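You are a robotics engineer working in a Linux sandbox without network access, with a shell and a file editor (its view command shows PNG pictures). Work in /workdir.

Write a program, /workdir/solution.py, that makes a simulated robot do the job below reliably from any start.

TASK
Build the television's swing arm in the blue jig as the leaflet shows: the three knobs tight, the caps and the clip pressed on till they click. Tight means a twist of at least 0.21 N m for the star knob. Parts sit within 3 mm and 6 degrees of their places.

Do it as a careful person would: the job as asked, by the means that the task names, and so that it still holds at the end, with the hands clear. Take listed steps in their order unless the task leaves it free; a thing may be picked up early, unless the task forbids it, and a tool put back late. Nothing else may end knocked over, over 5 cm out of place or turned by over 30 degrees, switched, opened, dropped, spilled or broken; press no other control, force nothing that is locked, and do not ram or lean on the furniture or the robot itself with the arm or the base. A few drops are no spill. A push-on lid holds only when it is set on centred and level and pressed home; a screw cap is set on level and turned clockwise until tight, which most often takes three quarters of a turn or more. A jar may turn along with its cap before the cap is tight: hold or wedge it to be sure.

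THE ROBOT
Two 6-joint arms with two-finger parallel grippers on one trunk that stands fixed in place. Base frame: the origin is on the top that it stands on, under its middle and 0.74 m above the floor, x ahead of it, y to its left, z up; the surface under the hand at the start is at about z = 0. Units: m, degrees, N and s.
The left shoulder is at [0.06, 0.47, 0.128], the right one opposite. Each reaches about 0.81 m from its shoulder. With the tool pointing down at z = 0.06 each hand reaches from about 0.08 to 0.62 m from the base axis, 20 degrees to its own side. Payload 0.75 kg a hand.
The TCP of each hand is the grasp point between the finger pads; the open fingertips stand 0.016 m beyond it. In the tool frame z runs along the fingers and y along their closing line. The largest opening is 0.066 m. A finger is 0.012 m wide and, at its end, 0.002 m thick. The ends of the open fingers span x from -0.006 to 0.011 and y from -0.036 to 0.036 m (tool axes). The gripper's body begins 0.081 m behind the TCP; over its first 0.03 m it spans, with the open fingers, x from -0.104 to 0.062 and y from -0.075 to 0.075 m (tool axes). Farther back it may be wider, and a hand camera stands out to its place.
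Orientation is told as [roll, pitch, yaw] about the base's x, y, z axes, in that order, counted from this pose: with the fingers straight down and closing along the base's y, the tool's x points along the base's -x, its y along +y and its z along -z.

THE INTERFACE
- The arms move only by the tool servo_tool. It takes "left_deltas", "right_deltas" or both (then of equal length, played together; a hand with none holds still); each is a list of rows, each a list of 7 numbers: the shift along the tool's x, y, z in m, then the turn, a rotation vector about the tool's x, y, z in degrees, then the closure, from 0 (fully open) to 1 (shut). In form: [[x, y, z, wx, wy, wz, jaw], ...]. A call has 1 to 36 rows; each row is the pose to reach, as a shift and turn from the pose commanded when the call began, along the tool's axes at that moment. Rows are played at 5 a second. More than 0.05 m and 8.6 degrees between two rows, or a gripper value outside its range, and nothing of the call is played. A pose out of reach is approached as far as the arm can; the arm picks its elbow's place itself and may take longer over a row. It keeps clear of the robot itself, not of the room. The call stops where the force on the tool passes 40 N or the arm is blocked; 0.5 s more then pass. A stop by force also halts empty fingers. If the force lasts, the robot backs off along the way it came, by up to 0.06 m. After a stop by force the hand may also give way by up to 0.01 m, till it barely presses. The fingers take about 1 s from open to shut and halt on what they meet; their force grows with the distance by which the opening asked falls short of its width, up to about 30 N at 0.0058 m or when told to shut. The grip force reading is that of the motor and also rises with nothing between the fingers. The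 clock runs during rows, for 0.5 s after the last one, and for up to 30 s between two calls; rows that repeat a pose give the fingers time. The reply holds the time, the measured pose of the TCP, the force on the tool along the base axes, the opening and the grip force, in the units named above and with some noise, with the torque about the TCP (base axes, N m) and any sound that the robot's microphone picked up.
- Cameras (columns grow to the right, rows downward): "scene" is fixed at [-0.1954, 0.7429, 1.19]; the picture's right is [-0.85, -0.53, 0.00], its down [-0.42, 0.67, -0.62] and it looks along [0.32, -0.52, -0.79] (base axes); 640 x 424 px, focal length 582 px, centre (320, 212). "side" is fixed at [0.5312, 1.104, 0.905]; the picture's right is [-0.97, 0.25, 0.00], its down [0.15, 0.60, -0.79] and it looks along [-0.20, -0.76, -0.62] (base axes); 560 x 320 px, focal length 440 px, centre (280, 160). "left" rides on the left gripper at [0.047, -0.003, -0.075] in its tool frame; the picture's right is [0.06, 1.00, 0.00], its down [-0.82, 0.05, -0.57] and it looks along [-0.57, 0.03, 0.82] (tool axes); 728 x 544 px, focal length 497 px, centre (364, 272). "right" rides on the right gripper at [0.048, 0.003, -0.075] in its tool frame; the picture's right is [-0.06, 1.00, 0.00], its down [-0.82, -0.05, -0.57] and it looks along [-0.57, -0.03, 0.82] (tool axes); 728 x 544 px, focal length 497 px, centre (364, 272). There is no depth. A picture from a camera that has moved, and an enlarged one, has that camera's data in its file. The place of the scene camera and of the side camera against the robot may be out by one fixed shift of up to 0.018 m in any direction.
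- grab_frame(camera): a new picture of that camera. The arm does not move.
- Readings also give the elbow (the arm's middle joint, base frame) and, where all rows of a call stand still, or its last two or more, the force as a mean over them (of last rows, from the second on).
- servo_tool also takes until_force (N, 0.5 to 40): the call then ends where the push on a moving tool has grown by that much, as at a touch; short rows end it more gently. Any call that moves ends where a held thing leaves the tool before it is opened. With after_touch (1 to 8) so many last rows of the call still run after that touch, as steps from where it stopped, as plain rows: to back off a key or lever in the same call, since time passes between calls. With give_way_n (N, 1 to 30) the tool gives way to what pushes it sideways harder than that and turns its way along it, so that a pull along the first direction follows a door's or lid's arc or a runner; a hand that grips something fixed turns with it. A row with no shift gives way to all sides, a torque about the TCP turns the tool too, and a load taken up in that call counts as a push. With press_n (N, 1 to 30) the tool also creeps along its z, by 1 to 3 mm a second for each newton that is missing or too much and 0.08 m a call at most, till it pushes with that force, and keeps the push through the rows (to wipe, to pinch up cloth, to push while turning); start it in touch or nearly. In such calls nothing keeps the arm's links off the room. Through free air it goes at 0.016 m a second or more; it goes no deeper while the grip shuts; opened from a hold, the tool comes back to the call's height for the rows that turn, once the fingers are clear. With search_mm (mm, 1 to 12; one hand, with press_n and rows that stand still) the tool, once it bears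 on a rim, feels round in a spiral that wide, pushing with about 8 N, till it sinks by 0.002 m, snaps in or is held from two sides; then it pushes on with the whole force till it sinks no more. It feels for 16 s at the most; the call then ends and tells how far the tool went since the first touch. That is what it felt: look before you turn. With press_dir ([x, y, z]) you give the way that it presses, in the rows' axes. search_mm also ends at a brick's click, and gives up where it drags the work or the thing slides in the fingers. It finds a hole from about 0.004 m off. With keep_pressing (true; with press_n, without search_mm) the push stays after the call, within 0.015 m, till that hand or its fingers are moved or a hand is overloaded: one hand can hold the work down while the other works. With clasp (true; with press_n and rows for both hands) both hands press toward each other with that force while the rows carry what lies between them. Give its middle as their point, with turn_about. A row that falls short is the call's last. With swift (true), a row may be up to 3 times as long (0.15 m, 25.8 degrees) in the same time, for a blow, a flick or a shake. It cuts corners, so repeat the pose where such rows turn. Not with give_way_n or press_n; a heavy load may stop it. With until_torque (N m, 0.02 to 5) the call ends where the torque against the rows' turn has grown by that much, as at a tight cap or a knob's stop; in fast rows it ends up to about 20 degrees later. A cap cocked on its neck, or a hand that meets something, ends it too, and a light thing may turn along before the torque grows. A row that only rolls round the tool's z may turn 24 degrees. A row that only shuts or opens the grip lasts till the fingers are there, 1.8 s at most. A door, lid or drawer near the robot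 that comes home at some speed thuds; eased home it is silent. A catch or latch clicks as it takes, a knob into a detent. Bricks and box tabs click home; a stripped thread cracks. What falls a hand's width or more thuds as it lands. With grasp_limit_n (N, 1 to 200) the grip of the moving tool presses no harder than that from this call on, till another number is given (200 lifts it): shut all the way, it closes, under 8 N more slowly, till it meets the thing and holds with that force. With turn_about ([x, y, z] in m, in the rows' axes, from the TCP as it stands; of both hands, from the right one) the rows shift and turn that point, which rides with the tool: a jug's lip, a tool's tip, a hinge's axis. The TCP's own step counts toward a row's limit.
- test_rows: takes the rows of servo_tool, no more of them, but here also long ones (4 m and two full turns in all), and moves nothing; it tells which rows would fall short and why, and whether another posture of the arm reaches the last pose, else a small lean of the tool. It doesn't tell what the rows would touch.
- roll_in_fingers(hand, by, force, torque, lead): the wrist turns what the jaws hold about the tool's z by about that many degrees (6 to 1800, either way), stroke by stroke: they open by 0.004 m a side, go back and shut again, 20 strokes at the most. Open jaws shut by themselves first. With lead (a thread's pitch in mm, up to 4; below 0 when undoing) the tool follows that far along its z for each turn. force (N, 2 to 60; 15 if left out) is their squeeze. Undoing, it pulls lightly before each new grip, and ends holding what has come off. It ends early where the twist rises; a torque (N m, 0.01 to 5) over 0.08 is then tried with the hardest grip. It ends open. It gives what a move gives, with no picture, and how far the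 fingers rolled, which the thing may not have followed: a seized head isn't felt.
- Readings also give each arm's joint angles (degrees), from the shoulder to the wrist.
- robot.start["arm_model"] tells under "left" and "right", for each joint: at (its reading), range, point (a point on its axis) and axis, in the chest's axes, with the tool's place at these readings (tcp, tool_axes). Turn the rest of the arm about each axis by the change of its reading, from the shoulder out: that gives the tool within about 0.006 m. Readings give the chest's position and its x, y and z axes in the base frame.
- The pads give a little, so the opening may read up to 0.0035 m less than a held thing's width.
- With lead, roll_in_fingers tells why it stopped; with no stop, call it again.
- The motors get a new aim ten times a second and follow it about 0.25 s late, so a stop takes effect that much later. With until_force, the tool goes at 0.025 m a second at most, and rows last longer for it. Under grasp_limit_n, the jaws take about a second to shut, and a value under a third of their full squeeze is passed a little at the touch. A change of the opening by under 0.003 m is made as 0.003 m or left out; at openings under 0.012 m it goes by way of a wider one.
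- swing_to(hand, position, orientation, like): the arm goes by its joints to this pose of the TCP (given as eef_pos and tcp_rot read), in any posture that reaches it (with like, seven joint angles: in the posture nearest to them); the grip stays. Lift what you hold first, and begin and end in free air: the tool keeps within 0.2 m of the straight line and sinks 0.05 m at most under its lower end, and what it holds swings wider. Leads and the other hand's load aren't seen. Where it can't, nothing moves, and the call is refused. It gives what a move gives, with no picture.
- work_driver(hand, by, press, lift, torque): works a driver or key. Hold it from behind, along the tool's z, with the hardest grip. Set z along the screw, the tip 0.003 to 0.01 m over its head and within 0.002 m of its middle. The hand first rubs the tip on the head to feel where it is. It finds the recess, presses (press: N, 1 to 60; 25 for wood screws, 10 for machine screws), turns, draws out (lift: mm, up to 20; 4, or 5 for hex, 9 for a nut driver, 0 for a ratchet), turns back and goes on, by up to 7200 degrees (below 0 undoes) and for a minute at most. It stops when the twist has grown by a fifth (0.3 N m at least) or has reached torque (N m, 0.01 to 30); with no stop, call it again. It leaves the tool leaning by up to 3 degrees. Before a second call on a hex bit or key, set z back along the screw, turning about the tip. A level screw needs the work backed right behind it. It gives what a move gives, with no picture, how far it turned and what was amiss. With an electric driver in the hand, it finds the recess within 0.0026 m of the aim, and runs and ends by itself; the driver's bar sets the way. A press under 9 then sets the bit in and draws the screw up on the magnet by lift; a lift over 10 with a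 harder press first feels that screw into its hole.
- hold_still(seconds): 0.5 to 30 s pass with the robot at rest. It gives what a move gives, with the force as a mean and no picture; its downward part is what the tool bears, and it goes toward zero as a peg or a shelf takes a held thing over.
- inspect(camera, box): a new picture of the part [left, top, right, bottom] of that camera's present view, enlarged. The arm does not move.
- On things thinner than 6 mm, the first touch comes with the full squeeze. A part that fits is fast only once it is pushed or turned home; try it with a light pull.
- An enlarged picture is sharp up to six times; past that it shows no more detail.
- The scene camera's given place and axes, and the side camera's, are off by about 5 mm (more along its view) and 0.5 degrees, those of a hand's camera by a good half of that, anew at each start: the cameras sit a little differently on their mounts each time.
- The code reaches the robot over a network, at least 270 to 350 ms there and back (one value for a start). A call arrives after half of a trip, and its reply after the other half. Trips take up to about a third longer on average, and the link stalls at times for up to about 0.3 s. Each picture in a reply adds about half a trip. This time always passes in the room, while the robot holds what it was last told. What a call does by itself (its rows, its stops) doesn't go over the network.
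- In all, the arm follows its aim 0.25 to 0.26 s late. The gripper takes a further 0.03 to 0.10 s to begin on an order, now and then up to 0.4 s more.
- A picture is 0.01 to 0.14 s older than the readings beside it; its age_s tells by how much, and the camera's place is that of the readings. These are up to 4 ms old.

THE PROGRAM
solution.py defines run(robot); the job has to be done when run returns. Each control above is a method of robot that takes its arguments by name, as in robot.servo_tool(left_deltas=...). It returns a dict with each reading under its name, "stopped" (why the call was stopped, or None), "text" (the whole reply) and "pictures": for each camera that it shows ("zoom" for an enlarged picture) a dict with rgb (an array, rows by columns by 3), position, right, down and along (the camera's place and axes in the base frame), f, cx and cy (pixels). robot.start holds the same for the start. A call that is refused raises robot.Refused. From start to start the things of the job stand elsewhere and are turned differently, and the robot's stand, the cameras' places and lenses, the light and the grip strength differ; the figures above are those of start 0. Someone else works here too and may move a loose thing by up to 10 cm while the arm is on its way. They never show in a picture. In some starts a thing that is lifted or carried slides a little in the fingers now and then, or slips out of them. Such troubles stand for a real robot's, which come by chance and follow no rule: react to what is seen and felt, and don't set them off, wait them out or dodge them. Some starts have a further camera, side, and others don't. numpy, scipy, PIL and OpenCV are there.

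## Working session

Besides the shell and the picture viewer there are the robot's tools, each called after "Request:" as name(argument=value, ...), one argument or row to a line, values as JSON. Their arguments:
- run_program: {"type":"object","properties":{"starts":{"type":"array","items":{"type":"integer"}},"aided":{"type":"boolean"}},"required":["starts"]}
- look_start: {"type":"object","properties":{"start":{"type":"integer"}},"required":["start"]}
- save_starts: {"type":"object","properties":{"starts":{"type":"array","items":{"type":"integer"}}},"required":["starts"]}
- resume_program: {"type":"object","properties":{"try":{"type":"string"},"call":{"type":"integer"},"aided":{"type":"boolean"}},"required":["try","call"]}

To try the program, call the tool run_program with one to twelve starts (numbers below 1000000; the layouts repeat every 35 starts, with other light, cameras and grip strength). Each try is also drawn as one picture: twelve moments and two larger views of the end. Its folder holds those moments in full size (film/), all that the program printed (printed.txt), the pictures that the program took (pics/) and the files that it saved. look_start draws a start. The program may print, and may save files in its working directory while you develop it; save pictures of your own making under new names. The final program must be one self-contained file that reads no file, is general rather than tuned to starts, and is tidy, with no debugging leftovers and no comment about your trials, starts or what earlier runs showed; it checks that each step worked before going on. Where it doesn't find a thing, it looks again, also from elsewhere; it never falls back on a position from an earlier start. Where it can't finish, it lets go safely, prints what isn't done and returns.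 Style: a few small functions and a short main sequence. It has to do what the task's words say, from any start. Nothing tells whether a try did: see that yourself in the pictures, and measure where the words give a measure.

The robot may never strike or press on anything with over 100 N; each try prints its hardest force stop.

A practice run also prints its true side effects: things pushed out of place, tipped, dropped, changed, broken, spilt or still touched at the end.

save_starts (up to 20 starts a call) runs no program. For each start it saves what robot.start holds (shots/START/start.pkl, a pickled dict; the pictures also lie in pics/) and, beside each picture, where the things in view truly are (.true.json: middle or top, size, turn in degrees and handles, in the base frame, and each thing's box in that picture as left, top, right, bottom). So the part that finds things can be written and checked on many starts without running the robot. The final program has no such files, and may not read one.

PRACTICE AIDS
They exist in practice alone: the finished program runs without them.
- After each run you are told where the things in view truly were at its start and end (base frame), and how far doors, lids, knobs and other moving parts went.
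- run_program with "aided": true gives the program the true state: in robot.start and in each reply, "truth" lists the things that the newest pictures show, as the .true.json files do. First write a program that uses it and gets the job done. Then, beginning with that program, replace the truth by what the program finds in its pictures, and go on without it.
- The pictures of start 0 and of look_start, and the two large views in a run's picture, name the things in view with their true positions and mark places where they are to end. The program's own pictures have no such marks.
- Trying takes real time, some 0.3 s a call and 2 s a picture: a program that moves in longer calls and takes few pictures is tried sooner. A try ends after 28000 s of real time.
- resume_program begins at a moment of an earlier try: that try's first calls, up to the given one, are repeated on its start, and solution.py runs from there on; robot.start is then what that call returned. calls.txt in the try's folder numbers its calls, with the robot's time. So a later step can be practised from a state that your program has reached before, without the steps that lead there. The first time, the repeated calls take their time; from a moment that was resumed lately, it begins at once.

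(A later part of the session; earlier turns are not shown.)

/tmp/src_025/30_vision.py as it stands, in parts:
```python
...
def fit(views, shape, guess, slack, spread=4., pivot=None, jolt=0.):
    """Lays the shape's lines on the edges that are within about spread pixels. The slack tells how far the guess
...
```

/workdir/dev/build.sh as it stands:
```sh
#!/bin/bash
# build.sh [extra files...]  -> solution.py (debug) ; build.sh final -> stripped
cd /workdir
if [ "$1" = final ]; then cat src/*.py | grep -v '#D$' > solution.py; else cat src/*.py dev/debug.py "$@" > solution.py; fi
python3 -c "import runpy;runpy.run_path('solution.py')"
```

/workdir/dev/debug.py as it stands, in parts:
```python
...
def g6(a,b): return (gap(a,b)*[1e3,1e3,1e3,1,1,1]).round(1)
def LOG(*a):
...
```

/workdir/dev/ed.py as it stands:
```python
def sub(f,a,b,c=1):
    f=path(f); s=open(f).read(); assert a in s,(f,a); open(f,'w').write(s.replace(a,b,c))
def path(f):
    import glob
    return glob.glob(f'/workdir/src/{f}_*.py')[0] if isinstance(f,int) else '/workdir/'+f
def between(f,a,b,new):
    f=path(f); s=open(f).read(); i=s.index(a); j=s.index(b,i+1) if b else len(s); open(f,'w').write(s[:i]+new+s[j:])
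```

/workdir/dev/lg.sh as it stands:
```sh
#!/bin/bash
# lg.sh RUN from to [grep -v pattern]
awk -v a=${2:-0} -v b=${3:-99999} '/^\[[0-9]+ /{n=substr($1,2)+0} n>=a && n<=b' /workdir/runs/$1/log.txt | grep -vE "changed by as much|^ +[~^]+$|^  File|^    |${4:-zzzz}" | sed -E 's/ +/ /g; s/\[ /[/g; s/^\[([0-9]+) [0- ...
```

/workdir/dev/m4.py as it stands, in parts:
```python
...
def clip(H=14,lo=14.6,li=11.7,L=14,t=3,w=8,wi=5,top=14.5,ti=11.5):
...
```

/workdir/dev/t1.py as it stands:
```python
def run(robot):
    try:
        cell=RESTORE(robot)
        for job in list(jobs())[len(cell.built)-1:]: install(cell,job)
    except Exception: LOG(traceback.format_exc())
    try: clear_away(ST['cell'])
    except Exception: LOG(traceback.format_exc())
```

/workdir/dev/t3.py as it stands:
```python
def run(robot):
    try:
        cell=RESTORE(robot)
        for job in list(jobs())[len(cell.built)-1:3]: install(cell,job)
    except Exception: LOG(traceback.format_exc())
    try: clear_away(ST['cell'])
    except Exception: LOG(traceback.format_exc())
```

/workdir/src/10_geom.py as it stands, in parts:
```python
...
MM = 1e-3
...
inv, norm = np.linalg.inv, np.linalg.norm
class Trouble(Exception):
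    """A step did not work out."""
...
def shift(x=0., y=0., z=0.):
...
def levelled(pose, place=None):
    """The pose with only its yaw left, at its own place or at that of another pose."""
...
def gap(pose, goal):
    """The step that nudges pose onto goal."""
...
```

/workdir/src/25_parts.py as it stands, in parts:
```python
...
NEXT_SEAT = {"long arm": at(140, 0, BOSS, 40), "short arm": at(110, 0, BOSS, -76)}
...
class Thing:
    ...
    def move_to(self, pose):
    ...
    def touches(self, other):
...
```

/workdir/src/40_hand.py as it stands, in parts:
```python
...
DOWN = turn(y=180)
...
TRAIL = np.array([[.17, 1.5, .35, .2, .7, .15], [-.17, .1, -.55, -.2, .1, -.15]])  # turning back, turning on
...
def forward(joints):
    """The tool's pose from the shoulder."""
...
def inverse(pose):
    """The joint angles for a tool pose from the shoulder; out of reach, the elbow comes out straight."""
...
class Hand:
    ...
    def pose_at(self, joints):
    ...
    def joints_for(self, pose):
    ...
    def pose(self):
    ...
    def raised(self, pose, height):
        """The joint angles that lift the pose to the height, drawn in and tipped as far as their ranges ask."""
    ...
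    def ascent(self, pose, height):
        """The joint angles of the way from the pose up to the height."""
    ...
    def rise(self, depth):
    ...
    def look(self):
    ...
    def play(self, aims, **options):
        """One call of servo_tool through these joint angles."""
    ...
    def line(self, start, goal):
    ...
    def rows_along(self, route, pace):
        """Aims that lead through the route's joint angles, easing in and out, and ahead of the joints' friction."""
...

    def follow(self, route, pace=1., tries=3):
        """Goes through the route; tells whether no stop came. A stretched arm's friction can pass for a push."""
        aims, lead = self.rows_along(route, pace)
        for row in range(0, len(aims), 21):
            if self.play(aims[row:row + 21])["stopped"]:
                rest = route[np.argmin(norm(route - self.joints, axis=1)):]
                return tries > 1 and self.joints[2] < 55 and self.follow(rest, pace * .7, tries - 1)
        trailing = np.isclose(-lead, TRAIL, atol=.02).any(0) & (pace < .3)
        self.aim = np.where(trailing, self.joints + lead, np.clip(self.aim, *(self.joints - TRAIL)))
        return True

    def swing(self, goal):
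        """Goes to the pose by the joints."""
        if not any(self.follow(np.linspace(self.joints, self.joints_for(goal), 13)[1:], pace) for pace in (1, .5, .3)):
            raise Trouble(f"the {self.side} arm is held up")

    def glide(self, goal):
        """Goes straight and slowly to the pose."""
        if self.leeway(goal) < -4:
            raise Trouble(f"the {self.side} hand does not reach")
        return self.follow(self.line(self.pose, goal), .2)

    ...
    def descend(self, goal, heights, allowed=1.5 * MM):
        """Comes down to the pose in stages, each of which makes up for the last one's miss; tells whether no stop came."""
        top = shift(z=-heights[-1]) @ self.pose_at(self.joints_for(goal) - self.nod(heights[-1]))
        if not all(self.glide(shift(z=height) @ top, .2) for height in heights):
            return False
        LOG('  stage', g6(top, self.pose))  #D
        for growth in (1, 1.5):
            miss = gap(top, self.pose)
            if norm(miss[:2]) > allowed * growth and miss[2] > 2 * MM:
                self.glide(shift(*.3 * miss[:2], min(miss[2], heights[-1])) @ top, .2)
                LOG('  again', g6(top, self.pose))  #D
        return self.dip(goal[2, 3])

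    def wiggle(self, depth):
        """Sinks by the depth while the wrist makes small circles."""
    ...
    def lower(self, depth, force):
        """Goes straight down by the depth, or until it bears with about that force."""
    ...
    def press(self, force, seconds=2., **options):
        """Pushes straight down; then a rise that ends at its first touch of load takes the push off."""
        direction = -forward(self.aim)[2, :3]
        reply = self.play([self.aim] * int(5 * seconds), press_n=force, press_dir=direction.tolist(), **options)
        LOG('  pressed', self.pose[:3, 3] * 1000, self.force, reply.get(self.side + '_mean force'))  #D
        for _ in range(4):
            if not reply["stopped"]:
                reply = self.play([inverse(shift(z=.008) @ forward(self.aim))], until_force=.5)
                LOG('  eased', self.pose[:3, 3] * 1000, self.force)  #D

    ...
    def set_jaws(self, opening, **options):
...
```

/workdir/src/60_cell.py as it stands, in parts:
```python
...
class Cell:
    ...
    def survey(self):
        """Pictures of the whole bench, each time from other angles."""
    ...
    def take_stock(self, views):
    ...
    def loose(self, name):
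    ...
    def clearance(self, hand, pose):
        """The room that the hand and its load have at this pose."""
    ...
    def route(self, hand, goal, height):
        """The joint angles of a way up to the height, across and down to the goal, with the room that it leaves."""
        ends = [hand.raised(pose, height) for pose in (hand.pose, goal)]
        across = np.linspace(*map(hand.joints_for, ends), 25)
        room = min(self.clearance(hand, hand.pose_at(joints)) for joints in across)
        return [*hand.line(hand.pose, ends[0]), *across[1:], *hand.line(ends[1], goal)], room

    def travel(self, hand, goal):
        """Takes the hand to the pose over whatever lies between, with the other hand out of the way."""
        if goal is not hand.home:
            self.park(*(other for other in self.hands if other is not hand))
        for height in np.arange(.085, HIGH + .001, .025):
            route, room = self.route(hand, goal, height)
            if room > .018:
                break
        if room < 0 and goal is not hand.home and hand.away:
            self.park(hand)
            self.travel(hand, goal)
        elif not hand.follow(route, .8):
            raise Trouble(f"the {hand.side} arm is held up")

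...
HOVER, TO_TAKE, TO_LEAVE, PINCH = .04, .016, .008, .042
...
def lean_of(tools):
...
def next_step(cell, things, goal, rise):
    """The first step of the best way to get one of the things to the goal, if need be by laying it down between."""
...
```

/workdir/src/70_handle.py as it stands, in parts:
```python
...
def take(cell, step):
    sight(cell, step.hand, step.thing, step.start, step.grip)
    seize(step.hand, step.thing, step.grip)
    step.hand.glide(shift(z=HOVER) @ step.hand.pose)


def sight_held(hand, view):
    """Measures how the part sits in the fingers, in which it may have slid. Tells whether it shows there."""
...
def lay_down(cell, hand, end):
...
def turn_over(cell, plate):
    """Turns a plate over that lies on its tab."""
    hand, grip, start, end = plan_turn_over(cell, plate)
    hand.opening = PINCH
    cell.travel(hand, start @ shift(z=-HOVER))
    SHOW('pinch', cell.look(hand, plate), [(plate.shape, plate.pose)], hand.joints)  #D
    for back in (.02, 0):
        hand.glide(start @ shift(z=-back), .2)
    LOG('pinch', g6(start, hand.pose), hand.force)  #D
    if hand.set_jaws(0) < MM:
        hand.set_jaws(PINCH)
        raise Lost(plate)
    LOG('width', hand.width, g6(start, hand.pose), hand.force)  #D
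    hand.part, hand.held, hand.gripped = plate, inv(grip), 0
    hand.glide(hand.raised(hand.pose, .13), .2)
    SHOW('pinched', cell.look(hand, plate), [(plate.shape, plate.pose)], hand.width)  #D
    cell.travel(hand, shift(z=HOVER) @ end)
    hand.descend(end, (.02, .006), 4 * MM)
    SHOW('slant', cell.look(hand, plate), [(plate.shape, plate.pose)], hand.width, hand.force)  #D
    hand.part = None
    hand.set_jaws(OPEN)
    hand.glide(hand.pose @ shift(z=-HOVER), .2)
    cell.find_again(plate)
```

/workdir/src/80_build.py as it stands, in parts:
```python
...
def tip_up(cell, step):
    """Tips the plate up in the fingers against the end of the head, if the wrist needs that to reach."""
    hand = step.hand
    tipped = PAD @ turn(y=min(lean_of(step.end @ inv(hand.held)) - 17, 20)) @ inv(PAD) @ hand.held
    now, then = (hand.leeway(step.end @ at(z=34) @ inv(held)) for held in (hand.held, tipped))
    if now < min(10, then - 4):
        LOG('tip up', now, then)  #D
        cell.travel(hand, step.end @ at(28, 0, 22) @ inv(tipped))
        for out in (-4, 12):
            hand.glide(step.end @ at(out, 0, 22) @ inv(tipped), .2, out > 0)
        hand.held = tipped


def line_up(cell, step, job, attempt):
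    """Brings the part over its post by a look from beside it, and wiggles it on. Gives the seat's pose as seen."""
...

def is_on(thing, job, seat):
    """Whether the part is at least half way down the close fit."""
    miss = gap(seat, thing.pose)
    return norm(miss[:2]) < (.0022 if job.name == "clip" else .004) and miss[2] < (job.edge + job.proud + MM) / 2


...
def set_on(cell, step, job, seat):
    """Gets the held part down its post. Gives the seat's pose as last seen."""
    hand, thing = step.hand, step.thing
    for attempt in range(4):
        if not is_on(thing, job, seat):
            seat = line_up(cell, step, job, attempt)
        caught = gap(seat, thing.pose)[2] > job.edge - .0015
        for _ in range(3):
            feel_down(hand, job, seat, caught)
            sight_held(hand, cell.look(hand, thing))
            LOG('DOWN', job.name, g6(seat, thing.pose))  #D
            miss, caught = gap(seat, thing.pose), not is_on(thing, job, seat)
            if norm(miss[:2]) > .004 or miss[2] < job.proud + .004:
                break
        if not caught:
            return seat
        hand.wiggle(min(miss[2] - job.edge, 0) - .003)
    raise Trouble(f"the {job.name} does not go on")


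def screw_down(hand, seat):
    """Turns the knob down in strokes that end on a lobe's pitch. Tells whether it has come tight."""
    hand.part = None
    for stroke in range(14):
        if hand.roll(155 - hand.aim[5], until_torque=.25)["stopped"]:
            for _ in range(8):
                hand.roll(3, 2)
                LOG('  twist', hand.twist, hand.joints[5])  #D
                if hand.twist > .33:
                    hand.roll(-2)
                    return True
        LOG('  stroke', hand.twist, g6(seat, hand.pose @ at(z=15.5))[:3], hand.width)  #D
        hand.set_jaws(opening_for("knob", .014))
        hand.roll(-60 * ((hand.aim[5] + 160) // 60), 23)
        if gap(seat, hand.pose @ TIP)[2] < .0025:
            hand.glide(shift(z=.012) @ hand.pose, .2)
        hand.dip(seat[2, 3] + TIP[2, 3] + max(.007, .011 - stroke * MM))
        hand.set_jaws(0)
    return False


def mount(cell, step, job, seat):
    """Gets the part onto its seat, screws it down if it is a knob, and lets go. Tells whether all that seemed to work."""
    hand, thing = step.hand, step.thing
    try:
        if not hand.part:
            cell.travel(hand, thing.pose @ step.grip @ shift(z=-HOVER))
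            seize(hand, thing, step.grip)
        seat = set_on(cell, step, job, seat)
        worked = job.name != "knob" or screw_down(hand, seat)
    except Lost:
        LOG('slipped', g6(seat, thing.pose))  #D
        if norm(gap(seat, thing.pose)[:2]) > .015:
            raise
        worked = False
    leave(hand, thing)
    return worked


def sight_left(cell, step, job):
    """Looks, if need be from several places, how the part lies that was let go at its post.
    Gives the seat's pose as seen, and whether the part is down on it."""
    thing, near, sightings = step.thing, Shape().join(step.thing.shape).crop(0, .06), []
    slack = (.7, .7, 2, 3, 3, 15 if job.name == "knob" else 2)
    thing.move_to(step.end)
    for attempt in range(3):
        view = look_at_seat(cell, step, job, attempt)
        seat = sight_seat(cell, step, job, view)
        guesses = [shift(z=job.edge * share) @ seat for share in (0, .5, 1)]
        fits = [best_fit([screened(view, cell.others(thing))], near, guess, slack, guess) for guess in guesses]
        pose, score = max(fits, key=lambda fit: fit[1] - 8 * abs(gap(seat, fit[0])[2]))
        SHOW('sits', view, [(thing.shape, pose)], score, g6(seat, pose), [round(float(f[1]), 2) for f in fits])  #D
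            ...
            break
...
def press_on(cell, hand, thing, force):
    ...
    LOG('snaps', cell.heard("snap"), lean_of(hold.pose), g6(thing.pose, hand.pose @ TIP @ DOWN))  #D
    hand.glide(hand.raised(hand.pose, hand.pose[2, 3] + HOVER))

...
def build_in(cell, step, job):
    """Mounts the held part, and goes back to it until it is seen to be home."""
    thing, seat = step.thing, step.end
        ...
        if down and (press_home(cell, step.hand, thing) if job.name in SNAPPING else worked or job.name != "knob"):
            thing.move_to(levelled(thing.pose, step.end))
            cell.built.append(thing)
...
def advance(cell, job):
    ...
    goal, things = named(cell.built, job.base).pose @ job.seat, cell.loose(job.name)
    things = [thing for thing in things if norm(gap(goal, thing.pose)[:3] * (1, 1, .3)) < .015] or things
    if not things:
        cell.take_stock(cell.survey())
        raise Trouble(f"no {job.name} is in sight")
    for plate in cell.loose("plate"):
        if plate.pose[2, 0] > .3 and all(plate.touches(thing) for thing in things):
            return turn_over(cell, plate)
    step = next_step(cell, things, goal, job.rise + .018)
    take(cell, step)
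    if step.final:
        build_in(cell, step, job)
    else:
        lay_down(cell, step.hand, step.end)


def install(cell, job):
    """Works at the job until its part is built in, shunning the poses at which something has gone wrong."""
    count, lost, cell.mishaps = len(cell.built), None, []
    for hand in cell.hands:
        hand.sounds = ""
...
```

```bash
cd /workdir/dev; cat > /tmp/e.py <<'EOF'
from ed import *
between(40,'    def follow(','    def swing(','''    def follow(self, route, pace=1., free=True, tries=3):
        """Goes through the route; tells whether no stop came. A free move also shows where the aim truly lies."""
        aims, lead = self.rows_along(route, pace)
        for row in range(0, len(aims), 21):
            if self.play(aims[row:row + 21])["stopped"]:  # A stretched arm's friction can pass for a push.
                rest = route[np.argmin(norm(route - self.joints, axis=1)):]
                return tries > 1 and self.joints[2] < 55 and self.follow(rest, pace * .7, free, tries - 1)
        if free:
            trailing = np.isclose(-lead, TRAIL, atol=.02).any(0) & (pace < .3)
            self.aim = np.where(trailing, self.joints + lead, np.clip(self.aim, *(self.joints - TRAIL)))
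        return True

''')
sub(40,'def glide(self, goal):','def glide(self, goal, free=True):')
sub(40,'self.line(self.pose, goal), .2)','self.line(self.pose, goal), .2, free)')
sub(40,'@ top, .2)','@ top)',2)
between(60,'        ends = [hand.raised(','    def travel(','''        up, down = (hand.ascent(pose, height) for pose in (hand.pose, goal))
        across = np.linspace(up[-1], down[-1], 25)
        room = min(self.clearance(hand, hand.pose_at(joints)) for joints in across)
        return [*up, *across[1:], *down[::-1], hand.joints_for(goal)], room

''')
sub(70,'step.hand.glide(shift(z=HOVER) @ step.hand.pose)','step.hand.rise(HOVER)')
sub(70,'hand.glide(hand.raised(hand.pose, hand.pose[2, 3] + HOVER))','hand.rise(HOVER)')
sub(70,'shift(z=-back), .2)','shift(z=-back))')
sub(70,'hand.glide(hand.raised(hand.pose, .13), .2)','hand.follow(hand.ascent(hand.pose, .13), .2)')
sub(70,'shift(z=-HOVER), .2)','shift(z=-HOVER))')
sub(80,'inv(tipped), .2, out > 0)','inv(tipped), out > 0)')
sub(80,'hand.glide(shift(z=.012) @ hand.pose, .2)','hand.glide(shift(z=.012) @ hand.pose)')
sub(80,'hand.glide(hand.raised(hand.pose, hand.pose[2, 3] + HOVER))','hand.rise(HOVER)')
between(80,'def is_on(','def screw_down(','''def is_over(thing, job, seat):
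    """Whether the part is about in line with its post."""
    beside, tilt = norm(gap(seat, thing.pose)[:2]), lean_of(thing.pose @ DOWN)
    return beside < (.0022 if job.name == "clip" else .004) and tilt < (35 if "washer" in job.name else 18)


def is_on(thing, job, seat):
    """Whether the part is at least half way down the close fit."""
    return is_over(thing, job, seat) and gap(seat, thing.pose)[2] < (job.edge + job.proud + MM) / 2


def feel_down(hand, job, seat, stalled):
    """Lets the part sink along its post, feeling for the way if it has caught. Light parts tip under a firm push."""
    height, search = gap(seat, hand.part.pose)[2], {"search_mm": 4}
    if job.name in NEXT_SEAT:
        hand.lower(height + .003, 10)
        hand.press(22, **search if stalled or height > job.edge - .0015 else {})
    elif height > job.proud + MM:
        hand.press(2, min(2 + (height - job.proud) / .004, 7), **search if stalled else {})
    LOG('down', 'search' * bool(stalled), g6(seat, hand.part.pose))  #D


def set_on(cell, step, job, seat):
    """Gets the held part down its post. Gives the seat's pose as last seen."""
    hand, thing = step.hand, step.thing
    for attempt in range(4):
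        if not is_on(thing, job, seat):
            seat = line_up(cell, step, job, attempt)
        heights, stalls = [gap(seat, thing.pose)[2]], [False]
        while len(heights) < 6:
            feel_down(hand, job, seat, stalls[-1])
            sight_held(hand, cell.look(hand, thing))
            LOG('DOWN', job.name, g6(seat, thing.pose))  #D
            heights.append(gap(seat, thing.pose)[2])
            stalls.append(heights[-2] - heights[-1] < .002)
            if not is_over(thing, job, seat) or heights[-1] < job.proud + .005 or all(stalls[-2:]):
                break
        if is_on(thing, job, seat):
            return seat
        hand.wiggle(min(heights[-1] - job.edge, 0) - .003)
    raise Trouble(f"the {job.name} does not go on")


''')
sub(80,'''        hand.set_jaws(0)
    return False''','''        if hand.set_jaws(0) < .022:
            break
    return False''')
sub(80,'''    for _ in range(3):
        worked = mount(cell, step, job, seat)
''','''    for attempt in range(3):
        worked = (attempt or step.hand.part) and mount(cell, step, job, seat)
''')
sub(80,'"""Mounts the held part, and goes back to it until it is seen to be home."""','"""Mounts the part if it is held, and goes back to it until it is seen to be home."""')
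sub(80,'thing.move_to(levelled(thing.pose, step.end))','thing.move_to(levelled(thing.pose, step.end) if job.name == "knob" else step.end)')
between(80,'    things = [thing for thing in things if norm(gap(goal','def install(','''    if not things:
        cell.take_stock(cell.survey())
        raise Trouble(f"no {job.name} is in sight")
    for plate in cell.loose("plate"):
        if plate.pose[2, 0] > .3 and all(plate.touches(thing) for thing in things):
            return turn_over(cell, plate)
    there = [thing for thing in things if norm(gap(goal, thing.pose)[:3] * (1, 1, .3)) < .015]
    step = next_step(cell, there or things, goal, job.rise + .018)
    step.hand.held = inv(step.grip)
    if not (there and step.final):
        take(cell, step)
    if step.final:
        build_in(cell, step, job)
    else:
        lay_down(cell, step.hand, step.end)


''')
EOF
PYTHONPATH=. python3 /tmp/e.py; cd ..; dev/lg.sh 029_start8 914 1040 | cut -c1-150
```

```text
914 a_stack 0.4375 [-7.1 -0.7 -0.2 -0.4 0.7 -2.3]
914 b_sits 0.7458 [0.8 0.8 1.6 1.6 -3. 1.3] [0.75, 0.74, 0.13]
914 TRUE television plate [0.314, -0.061, 0.13] -140.0 tilt 2 [0.082, 0.179] ERR [-6.7 -0.9 0.5]
914 SAVED 16 built
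914 step cap left -2.18 final [0.386 0.311 -0.001] 29.5928 [0.336 -0.072 0.129] 30.0 [-53.583 45.129 40.562 -28.463 81.135 -111.41 ]
917 a_take 0.8173 [0.1 0.1 2. -0.1 0.5 -3.1]
919 stage [-0.2 -0.7 3.7 -0.1 0.1 -0.4]
921 width 0.0138 [-0.8 -0.1 -1.4 0.1 0. -0.4]
922 tool 8.6019 30.0001 0.0021
922 vantage [(20, 33, 1.68)]
925 a_held 0.9 [0.3 0. -0.7 -0.4 -1.4 -1. ]
925 tool 12.9644 31.3748 0.0026
925 b_work 0.6597 [-6.4 -0.9 -0.2 -0.2 0.2 -1.5]
928 stage [-0.1 0.3 -0.4 0.2 0.3 -0. ]
929 wiggled [-0.2 -0.1 0.5 -0.2 -0.1 0. ]
930 STOPPED  the force on the tool passed its limit at 40 N (the readings are from after the stop)
930 pressed [333.921 -67.178 146.372] [-4.5 5.4 -1.7] [0.21, 0.74, 5.68]
930 down search [0.5 -0.6 4.1 -0.7 0.2 -0.7]
931 a_held 0.8729 [0.1 -0.1 -0.4 -0. -0.1 0.4]
931 DOWN cap [-0.3 -0.4 4.1 -0.8 0.1 -0.8]
933 vantage [(20, 0, 1.73)]
935 a_stack 0.6048 [-6.9 -0.9 0.5 -0.4 -0.2 -0.4]
935 b_sits 0.9384 [0.2 0.2 2.1 -0.8 1. -0.1] [0.94, 0.94, 0.94]
938 stage [0.4 -0.7 8.9 -0.7 -0.4 -0.1]
941 SOUND heard: snap
941 pressed [334.931 -62.846 157.585] [5.6 -1.5 27.2] [5.63, -2.8, 21.73]
942 eased [335.143 -62.345 158.091] [-5.4 10.2 -1.1]
942 snaps 1 30.0 [1.9 -0.8 15.5 -28.4 11.5 8.8]
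943 SAVED 17 built
943 step cap left -1.39 final [0.477 0.266 -0.002] 29.6674 [0.311 -0.043 0.129] 30.0 [-52.926 44.45 41.817 -31.075 90.586 -93.027]
945 a_take 0.8816 [-0.4 -0.4 2.7 -0.4 0.3 -3.2]
947 stage [-4.7 0.4 0.9 0.1 0.4 -0.1]
948 width 0.014 [-3.7 -0. -0.6 -0.1 0. -0.1]
949 tool 11.1938 30.0711 0.0029
949 vantage [(40, 0, 1.73)]
951 a_held 0.9072 [1.9 0. -0.4 -0.6 7. -1.2]
951 tool 7.3703 23.1156 0.0032
951 b_work 0.7068 [-6.3 -1.1 -0.6 -0.6 -0.1 -0.1]
954 stage [-0. -0.9 8.8 -0.3 0.1 -0.4]
957 wiggled [-0.3 -0.9 -4.4 -0. 0.9 -0.3]
958 pressed [308.557 -41.492 147.808] [-12.2 15.2 -4.8] [1.99, -1.99, 6.18]
959 eased [308.801 -41.132 154.312] [-16.3 21.9 -6.9]
959 down [-0.1 -0.4 11.3 0. 0.5 -0.4]
960 a_held 0.8864 [-0.7 0.2 0.8 0.2 -0.6 -0.5]
960 DOWN cap [-0.4 0. 10. 0.5 0.1 0.2]
961 STOPPED  the force on the tool passed its limit at 40 N (the readings are from after the stop)
961 pressed [308.794 -42.621 147.035] [15. -19.6 12.7] [-0.68, 2.0, 5.59]
961 down search [-0.1 -1.3 3. 1.5 0.8 0.4]
962 a_held 0.899 [-0.9 0. -0.1 -0.2 -0.2 -0.3]
962 DOWN cap [0.6 -0.6 2.7 1.9 0.8 0.6]
964 vantage [(20, 0, 1.81)]
966 a_stack 0.6573 [-5.2 -1. -0.2 -0.5 0. -0.3]
966 b_sits 0.9206 [0.2 0.1 2.2 -0.3 0.9 0. ] [0.92, 0.92, 0.91]
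969 stage [-0.8 0.6 3.3 -0.2 -0.2 -0.1]
973 SOUND heard: snap
973 pressed [313.711 -36.001 157.802] [8.7 -3.9 27.6] [7.5, -5.12, 22.58]
974 eased [313.513 -35.801 158.203] [-7.3 10.3 -1.9]
974 snaps 1 25.0 [0.8 -0. 15.1 -19.5 16.3 8.6]
975 SAVED 18 built
975 step clip left -4.96 [0.441 0.342 0.008] 0.4621 [0.44 0.342 0.008] 0.0 [-18.332 18.89 106.293 -1.157 54.229 -16.307]
978 a_take 0.6451 [0.7 1.4 -0.3 -0.4 0.3 0.4]
980 stage [0.7 -0.4 4.3 0.1 0.1 0.1]
982 width 0.0302 [0.9 -0.4 -0.2 -0. -0.2 0.1]
985 a_held 0.5707 [-0.1 -0.1 3.2 0. 2. -0.2]
987 stage [-0.5 -0.7 5.6 0.1 -0.1 -0.1]
988 laid [-0.6 -0.8 -0.2 0.2 -0.6 0. ]
990 step clip left -3.9 [0.44 0.342 0.008] 35.0 [0.17 0. 0.013] 55.0 [-85.656 20.637 126.831 130.031 28.054 -148.138]
992 a_take 0.6025 [0.1 -0.7 0.2 -0.2 -0.1 0.3]
994 stage [-1.3 -0.5 4. -0.1 -0.3 -0.1]
998 width 0.0302 [-1.5 -0.6 -0.8 -0.2 -0.2 -0.1]
1002 2a_held 0.5784 [2.3 -0.1 2.3 0. -1. -0. ]
1004 stage [-0.1 -0.4 4.4 0.3 0.2 -0.1]
1007 laid [0.9 -2.4 0.8 -0.5 -0.1 0.1]
1009 step clip left -0.03 final [0.17 0. 0.013] 0.0 [0.322 0.138 0.063] 0.0 [-51.829 18.024 96.157 -1.157 65.231 53.39 ]
1013 3a_take 0.6423 [1.2 -1.9 2.3 -0.5 0.1 0.5]
1015 stage [0.1 0.5 5.7 -0.1 -0.1 0.2]
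1017 width 0.0302 [0.1 1.7 -1.7 0.1 -0.1 -0. ]
1018 tool 48.0366 0.0996 0.0009
1018 vantage [(20, 0, 1.67)]
1020 0a_held 0.5713 [0.1 -0. 0.4 -0.3 -0. -0.6]
1020 tool 47.9219 0.1759 0.0009
1020 0b_work 0.5401 [-1. -0.4 -0.1 -0.2 -0.2 -0.2]
1023 stage [0.4 -1.6 7.3 -0.4 -0.4 -0.1]
1024 again [-1.4 0.6 4.9 -0. -0.1 -0.1]
1026 wiggled [-2.2 2. 1.7 0.3 0.3 0.2]
1027 STOPPED  it sank and bears again, or is held from two sides
1027 pressed [321.743 136.775 70.612] [-3.2 3.9 2.1] [-5.39, 7.94, 5.58]
1027 down search [0.4 0.7 1.8 1.6 2.2 0.1]
1028 8a_held 0.5624 [0.1 -0. -0.3 0.1 -0.4 0.1]
1028 DOWN clip [0.5 0.9 2.1 1.3 2.5 0.1]
1030 vantage [(-20, 0, 1.78)]
1032 2a_stack 0.5583 [-0.6 0.1 0.3 -0.6 -0.1 -0.3]
1032 2b_sits 0.6857 [0.3 1. 2.3 -1. 0.3 -0.7] [0.69, 0.68, 0.68]
1035 stage [0.7 0.1 2.8 0.1 0.2 0. ]
1037 SOUND heard: snap
1037 pressed [321.789 135.698 92.143] [-2.7 3.8 23.9] [-1.68, 2.21, 22.07]
1038 eased [321.391 135.803 92.441] [-1.6 1.7 3.2]
1038 snaps 1 0.0 [0.3 0.6 11.5 0.6 -0.7 4.4]
1039 SAVED 19 built
```

```bash
cd /workdir/dev; cat > /tmp/e.py <<'EOF'
from ed import *
sub(40,'"""Pushes straight down; then a rise that ends at its first touch of load takes the push off."""','"""Pushes straight down. A last small step ends in a stop, which takes the push off."""')
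sub(40,'inverse(shift(z=.008) @ forward(self.aim))','inverse(shift(z=-.003) @ forward(self.aim))')
EOF
PYTHONPATH=. python3 /tmp/e.py; cd ..; dev/build.sh dev/t1.py; cat dev/p2.py | head -30; cat dev/p1.sh; grep -n "raised\|route" dev/*.py | head
```

```text
import lib
from lib import *
lib.LOG=lambda *a: a[0]=='turn over' and print(*a,end=' ')
for run in sys.argv[1:] or RUNS:
    c=offline_cell(run); print('\n',run,end=' ')
    for n,job in enumerate(list(jobs())[:15]):
        goal=named(c.built,job.base).pose@job.seat; ts=[x for x in c.others(*c.built) if x.name==job.name]
        if ts: ts[0].move_to(goal); c.built.append(ts[0])
    ts=[x for x in c.things if x.name=='plate']; t=time.time()
    if ts and ts[0].pose[2,0]>.3:
        try: h,g,a,b=plan_turn_over(c,ts[0]); print(h.joints_for(a).round(),h.joints_for(b).round(),a[:3,3],b[:3,3],(b@inv(g))[2,0].round(2),end=' ')
        except Trouble as e: print(e,ts[0].middle,end=' ')
        print(round(time.time()-t),'s',end='')
#!/bin/bash
cd /workdir/dev; export OMP_NUM_THREADS=1
printf '%s\n' "$@" | xargs -P2 -n1 python3 p1.py 0 2>&1 | sed -E 's/(nylon washer|steel washer|bush|knob|cap|clip|long arm|short arm|swivel head) [lr] -?0\.[0-9] f [0-9]+>[0-9]+ +\| //g; s/nylon washer/ny/g; s/steel washer/st/g; s/swivel //g; s/ arm//g; s/  +/ /g'
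```

```bash
cd /workdir; dev/build.sh dev/t3.py
```

```text
(no output)
```

Request:
run_program(
  starts=[24],
  aided=true,
)

```text
start 24: the program ran to its end; ended at 341 s after 136 calls; force stops 0; side effects: none; picture: runs/030_start24/film.png
truly, at the start (base frame, m): nylon washer middle [0.269, -0.135, 0.02], turned 85.0 degrees; flanged bush middle [0.089, 0.011, 0.012], turned 2.0 degrees; long arm middle [0.179, 0.611, 0.035], turned 68.0 degrees; steel washer middle [0.332, -0.14, 0.02], turned 85.0 degrees; nylon washer middle [0.264, -0.198, 0.02], turned 85.0 degrees; flanged bush middle [0.362, -0.371, 0.012], turned -47.0 degrees; short arm middle [0.1, 0.222, 0.035], turned 16.0 degrees; steel washer middle [0.327, -0.203, 0.02], turned 85.0 degrees; nylon washer middle [0.258, -0.262, 0.02], turned 85.0 degrees; flanged bush middle [0.168, 0.071, 0.012], turned -2.0 degrees; swivel head middle [0.443, 0.659, 0.02], turned 13.0 degrees; steel washer middle [0.322, -0.267, 0.02], turned 85.0 degrees; television plate middle [0.639, 0.55, 0.017], turned 160.0 degrees; star knob middle [0.393, -0.046, 0.009], turned -146.0 degrees; star knob middle [0.199, -0.051, 0.009], turned -78.0 degrees; star knob middle [0.271, -0.064, 0.009], turned -15.0 degrees
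truly, at the end (base frame, m): nylon washer middle [0.338, 0.305, 0.036], turned -88.0 degrees; flanged bush middle [0.089, 0.011, 0.012], turned 2.0 degrees; long arm middle [0.321, 0.236, 0.076], turned -103.0 degrees; steel washer middle [0.332, -0.139, 0.02], turned 86.0 degrees; nylon washer middle [0.263, -0.198, 0.02], turned 86.0 degrees; flanged bush middle [0.362, -0.371, 0.012], turned -47.0 degrees; short arm middle [0.1, 0.222, 0.035], turned 16.0 degrees; steel washer middle [0.327, -0.203, 0.02], turned 86.0 degrees; nylon washer middle [0.258, -0.262, 0.02], turned 86.0 degrees; flanged bush middle [0.338, 0.305, 0.049], turned 30.0 degrees; swivel head middle [0.443, 0.659, 0.02], turned 13.0 degrees; steel washer middle [0.322, -0.267, 0.02], turned 86.0 degrees; television plate middle [0.639, 0.55, 0.017], turned 160.0 degrees; star knob middle [0.393, -0.046, 0.009], turned -146.0 degrees; star knob middle [0.199, -0.051, 0.009], turned -78.0 degrees; star knob middle [0.271, -0.064, 0.009], turned -15.0 degrees
```

```bash
cd /workdir; python3 dev/s2.py 030; grep -A2 pressed runs/030_start24/log.txt | cut -c1-120; dev/build.sh dev/t1.py
```

```text
ny1 24:w-6>6>6s>6
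bu1 24:w-5>3
LA 24:w-3>17t8s>-5
[73 176s]   pressed [336.143 298.708  49.835] [ 1.3 -1.7  7.6] [1.65, -1.21, 5.49]
[74 178s]   eased [336.147 298.705  49.836] [ 0.4 -1.2  0.2]
[74 178s] down  [-1.   0.2  5.8  1.   0.7  0.2]
--
[76 183s]   pressed [336.148 298.704  49.737] [ 3.7 -5.2  7.3] [3.54, -4.05, 6.31]
[77 184s]   eased [336.046 298.707  49.836] [-1.3  1.4 -0.4]
[77 184s] down  [-1.1  0.2  5.7  0.7  0.4  0.5]
--
[79 203s]   pressed [337.307 299.333  50.02 ] [-11.4   5.    5.6] [-0.57, -3.22, 5.57]
[80 204s]   eased [337.308 299.332  50.021] [ 3.4 -3.6  4.1]
[80 204s] down search [-0.1  0.8  5.9  0.6  0.8  2. ]
--
[100 254s]   pressed [336.981 302.092  64.491] [ 1.2 -1.   5.6] [1.97, -0.87, 5.45]
[101 255s]   eased [336.97  302.278  61.893] [ 1.3 -1.3 -6.4]
[101 255s] down  [-1.3  0.7  3.   0.7  0.8 -0.2]
--
[126 315s]   pressed [318.097 224.841  72.331] [-4.3  0.2 22.8] [-4.75, 0.71, 19.12]
[127 317s]   eased [317.392 225.761  72.623] [-7.   9.1 -4.1]
[127 317s] down  [-0.7 -0.1  9.7  1.   0.7 -0.2]
--
[130 329s]   pressed [316.213 224.308  61.921] [ 2.4 -2.2  3.2] [-3.73, 1.9, 10.51]
[130 329s] down search [-1.4  0.9  6.2  7.6 -2.5  0.1]
[131 329s] a_held 0.6975 [-6.4 -0.5  9.4 -0.  -9.7 -0.4]
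```

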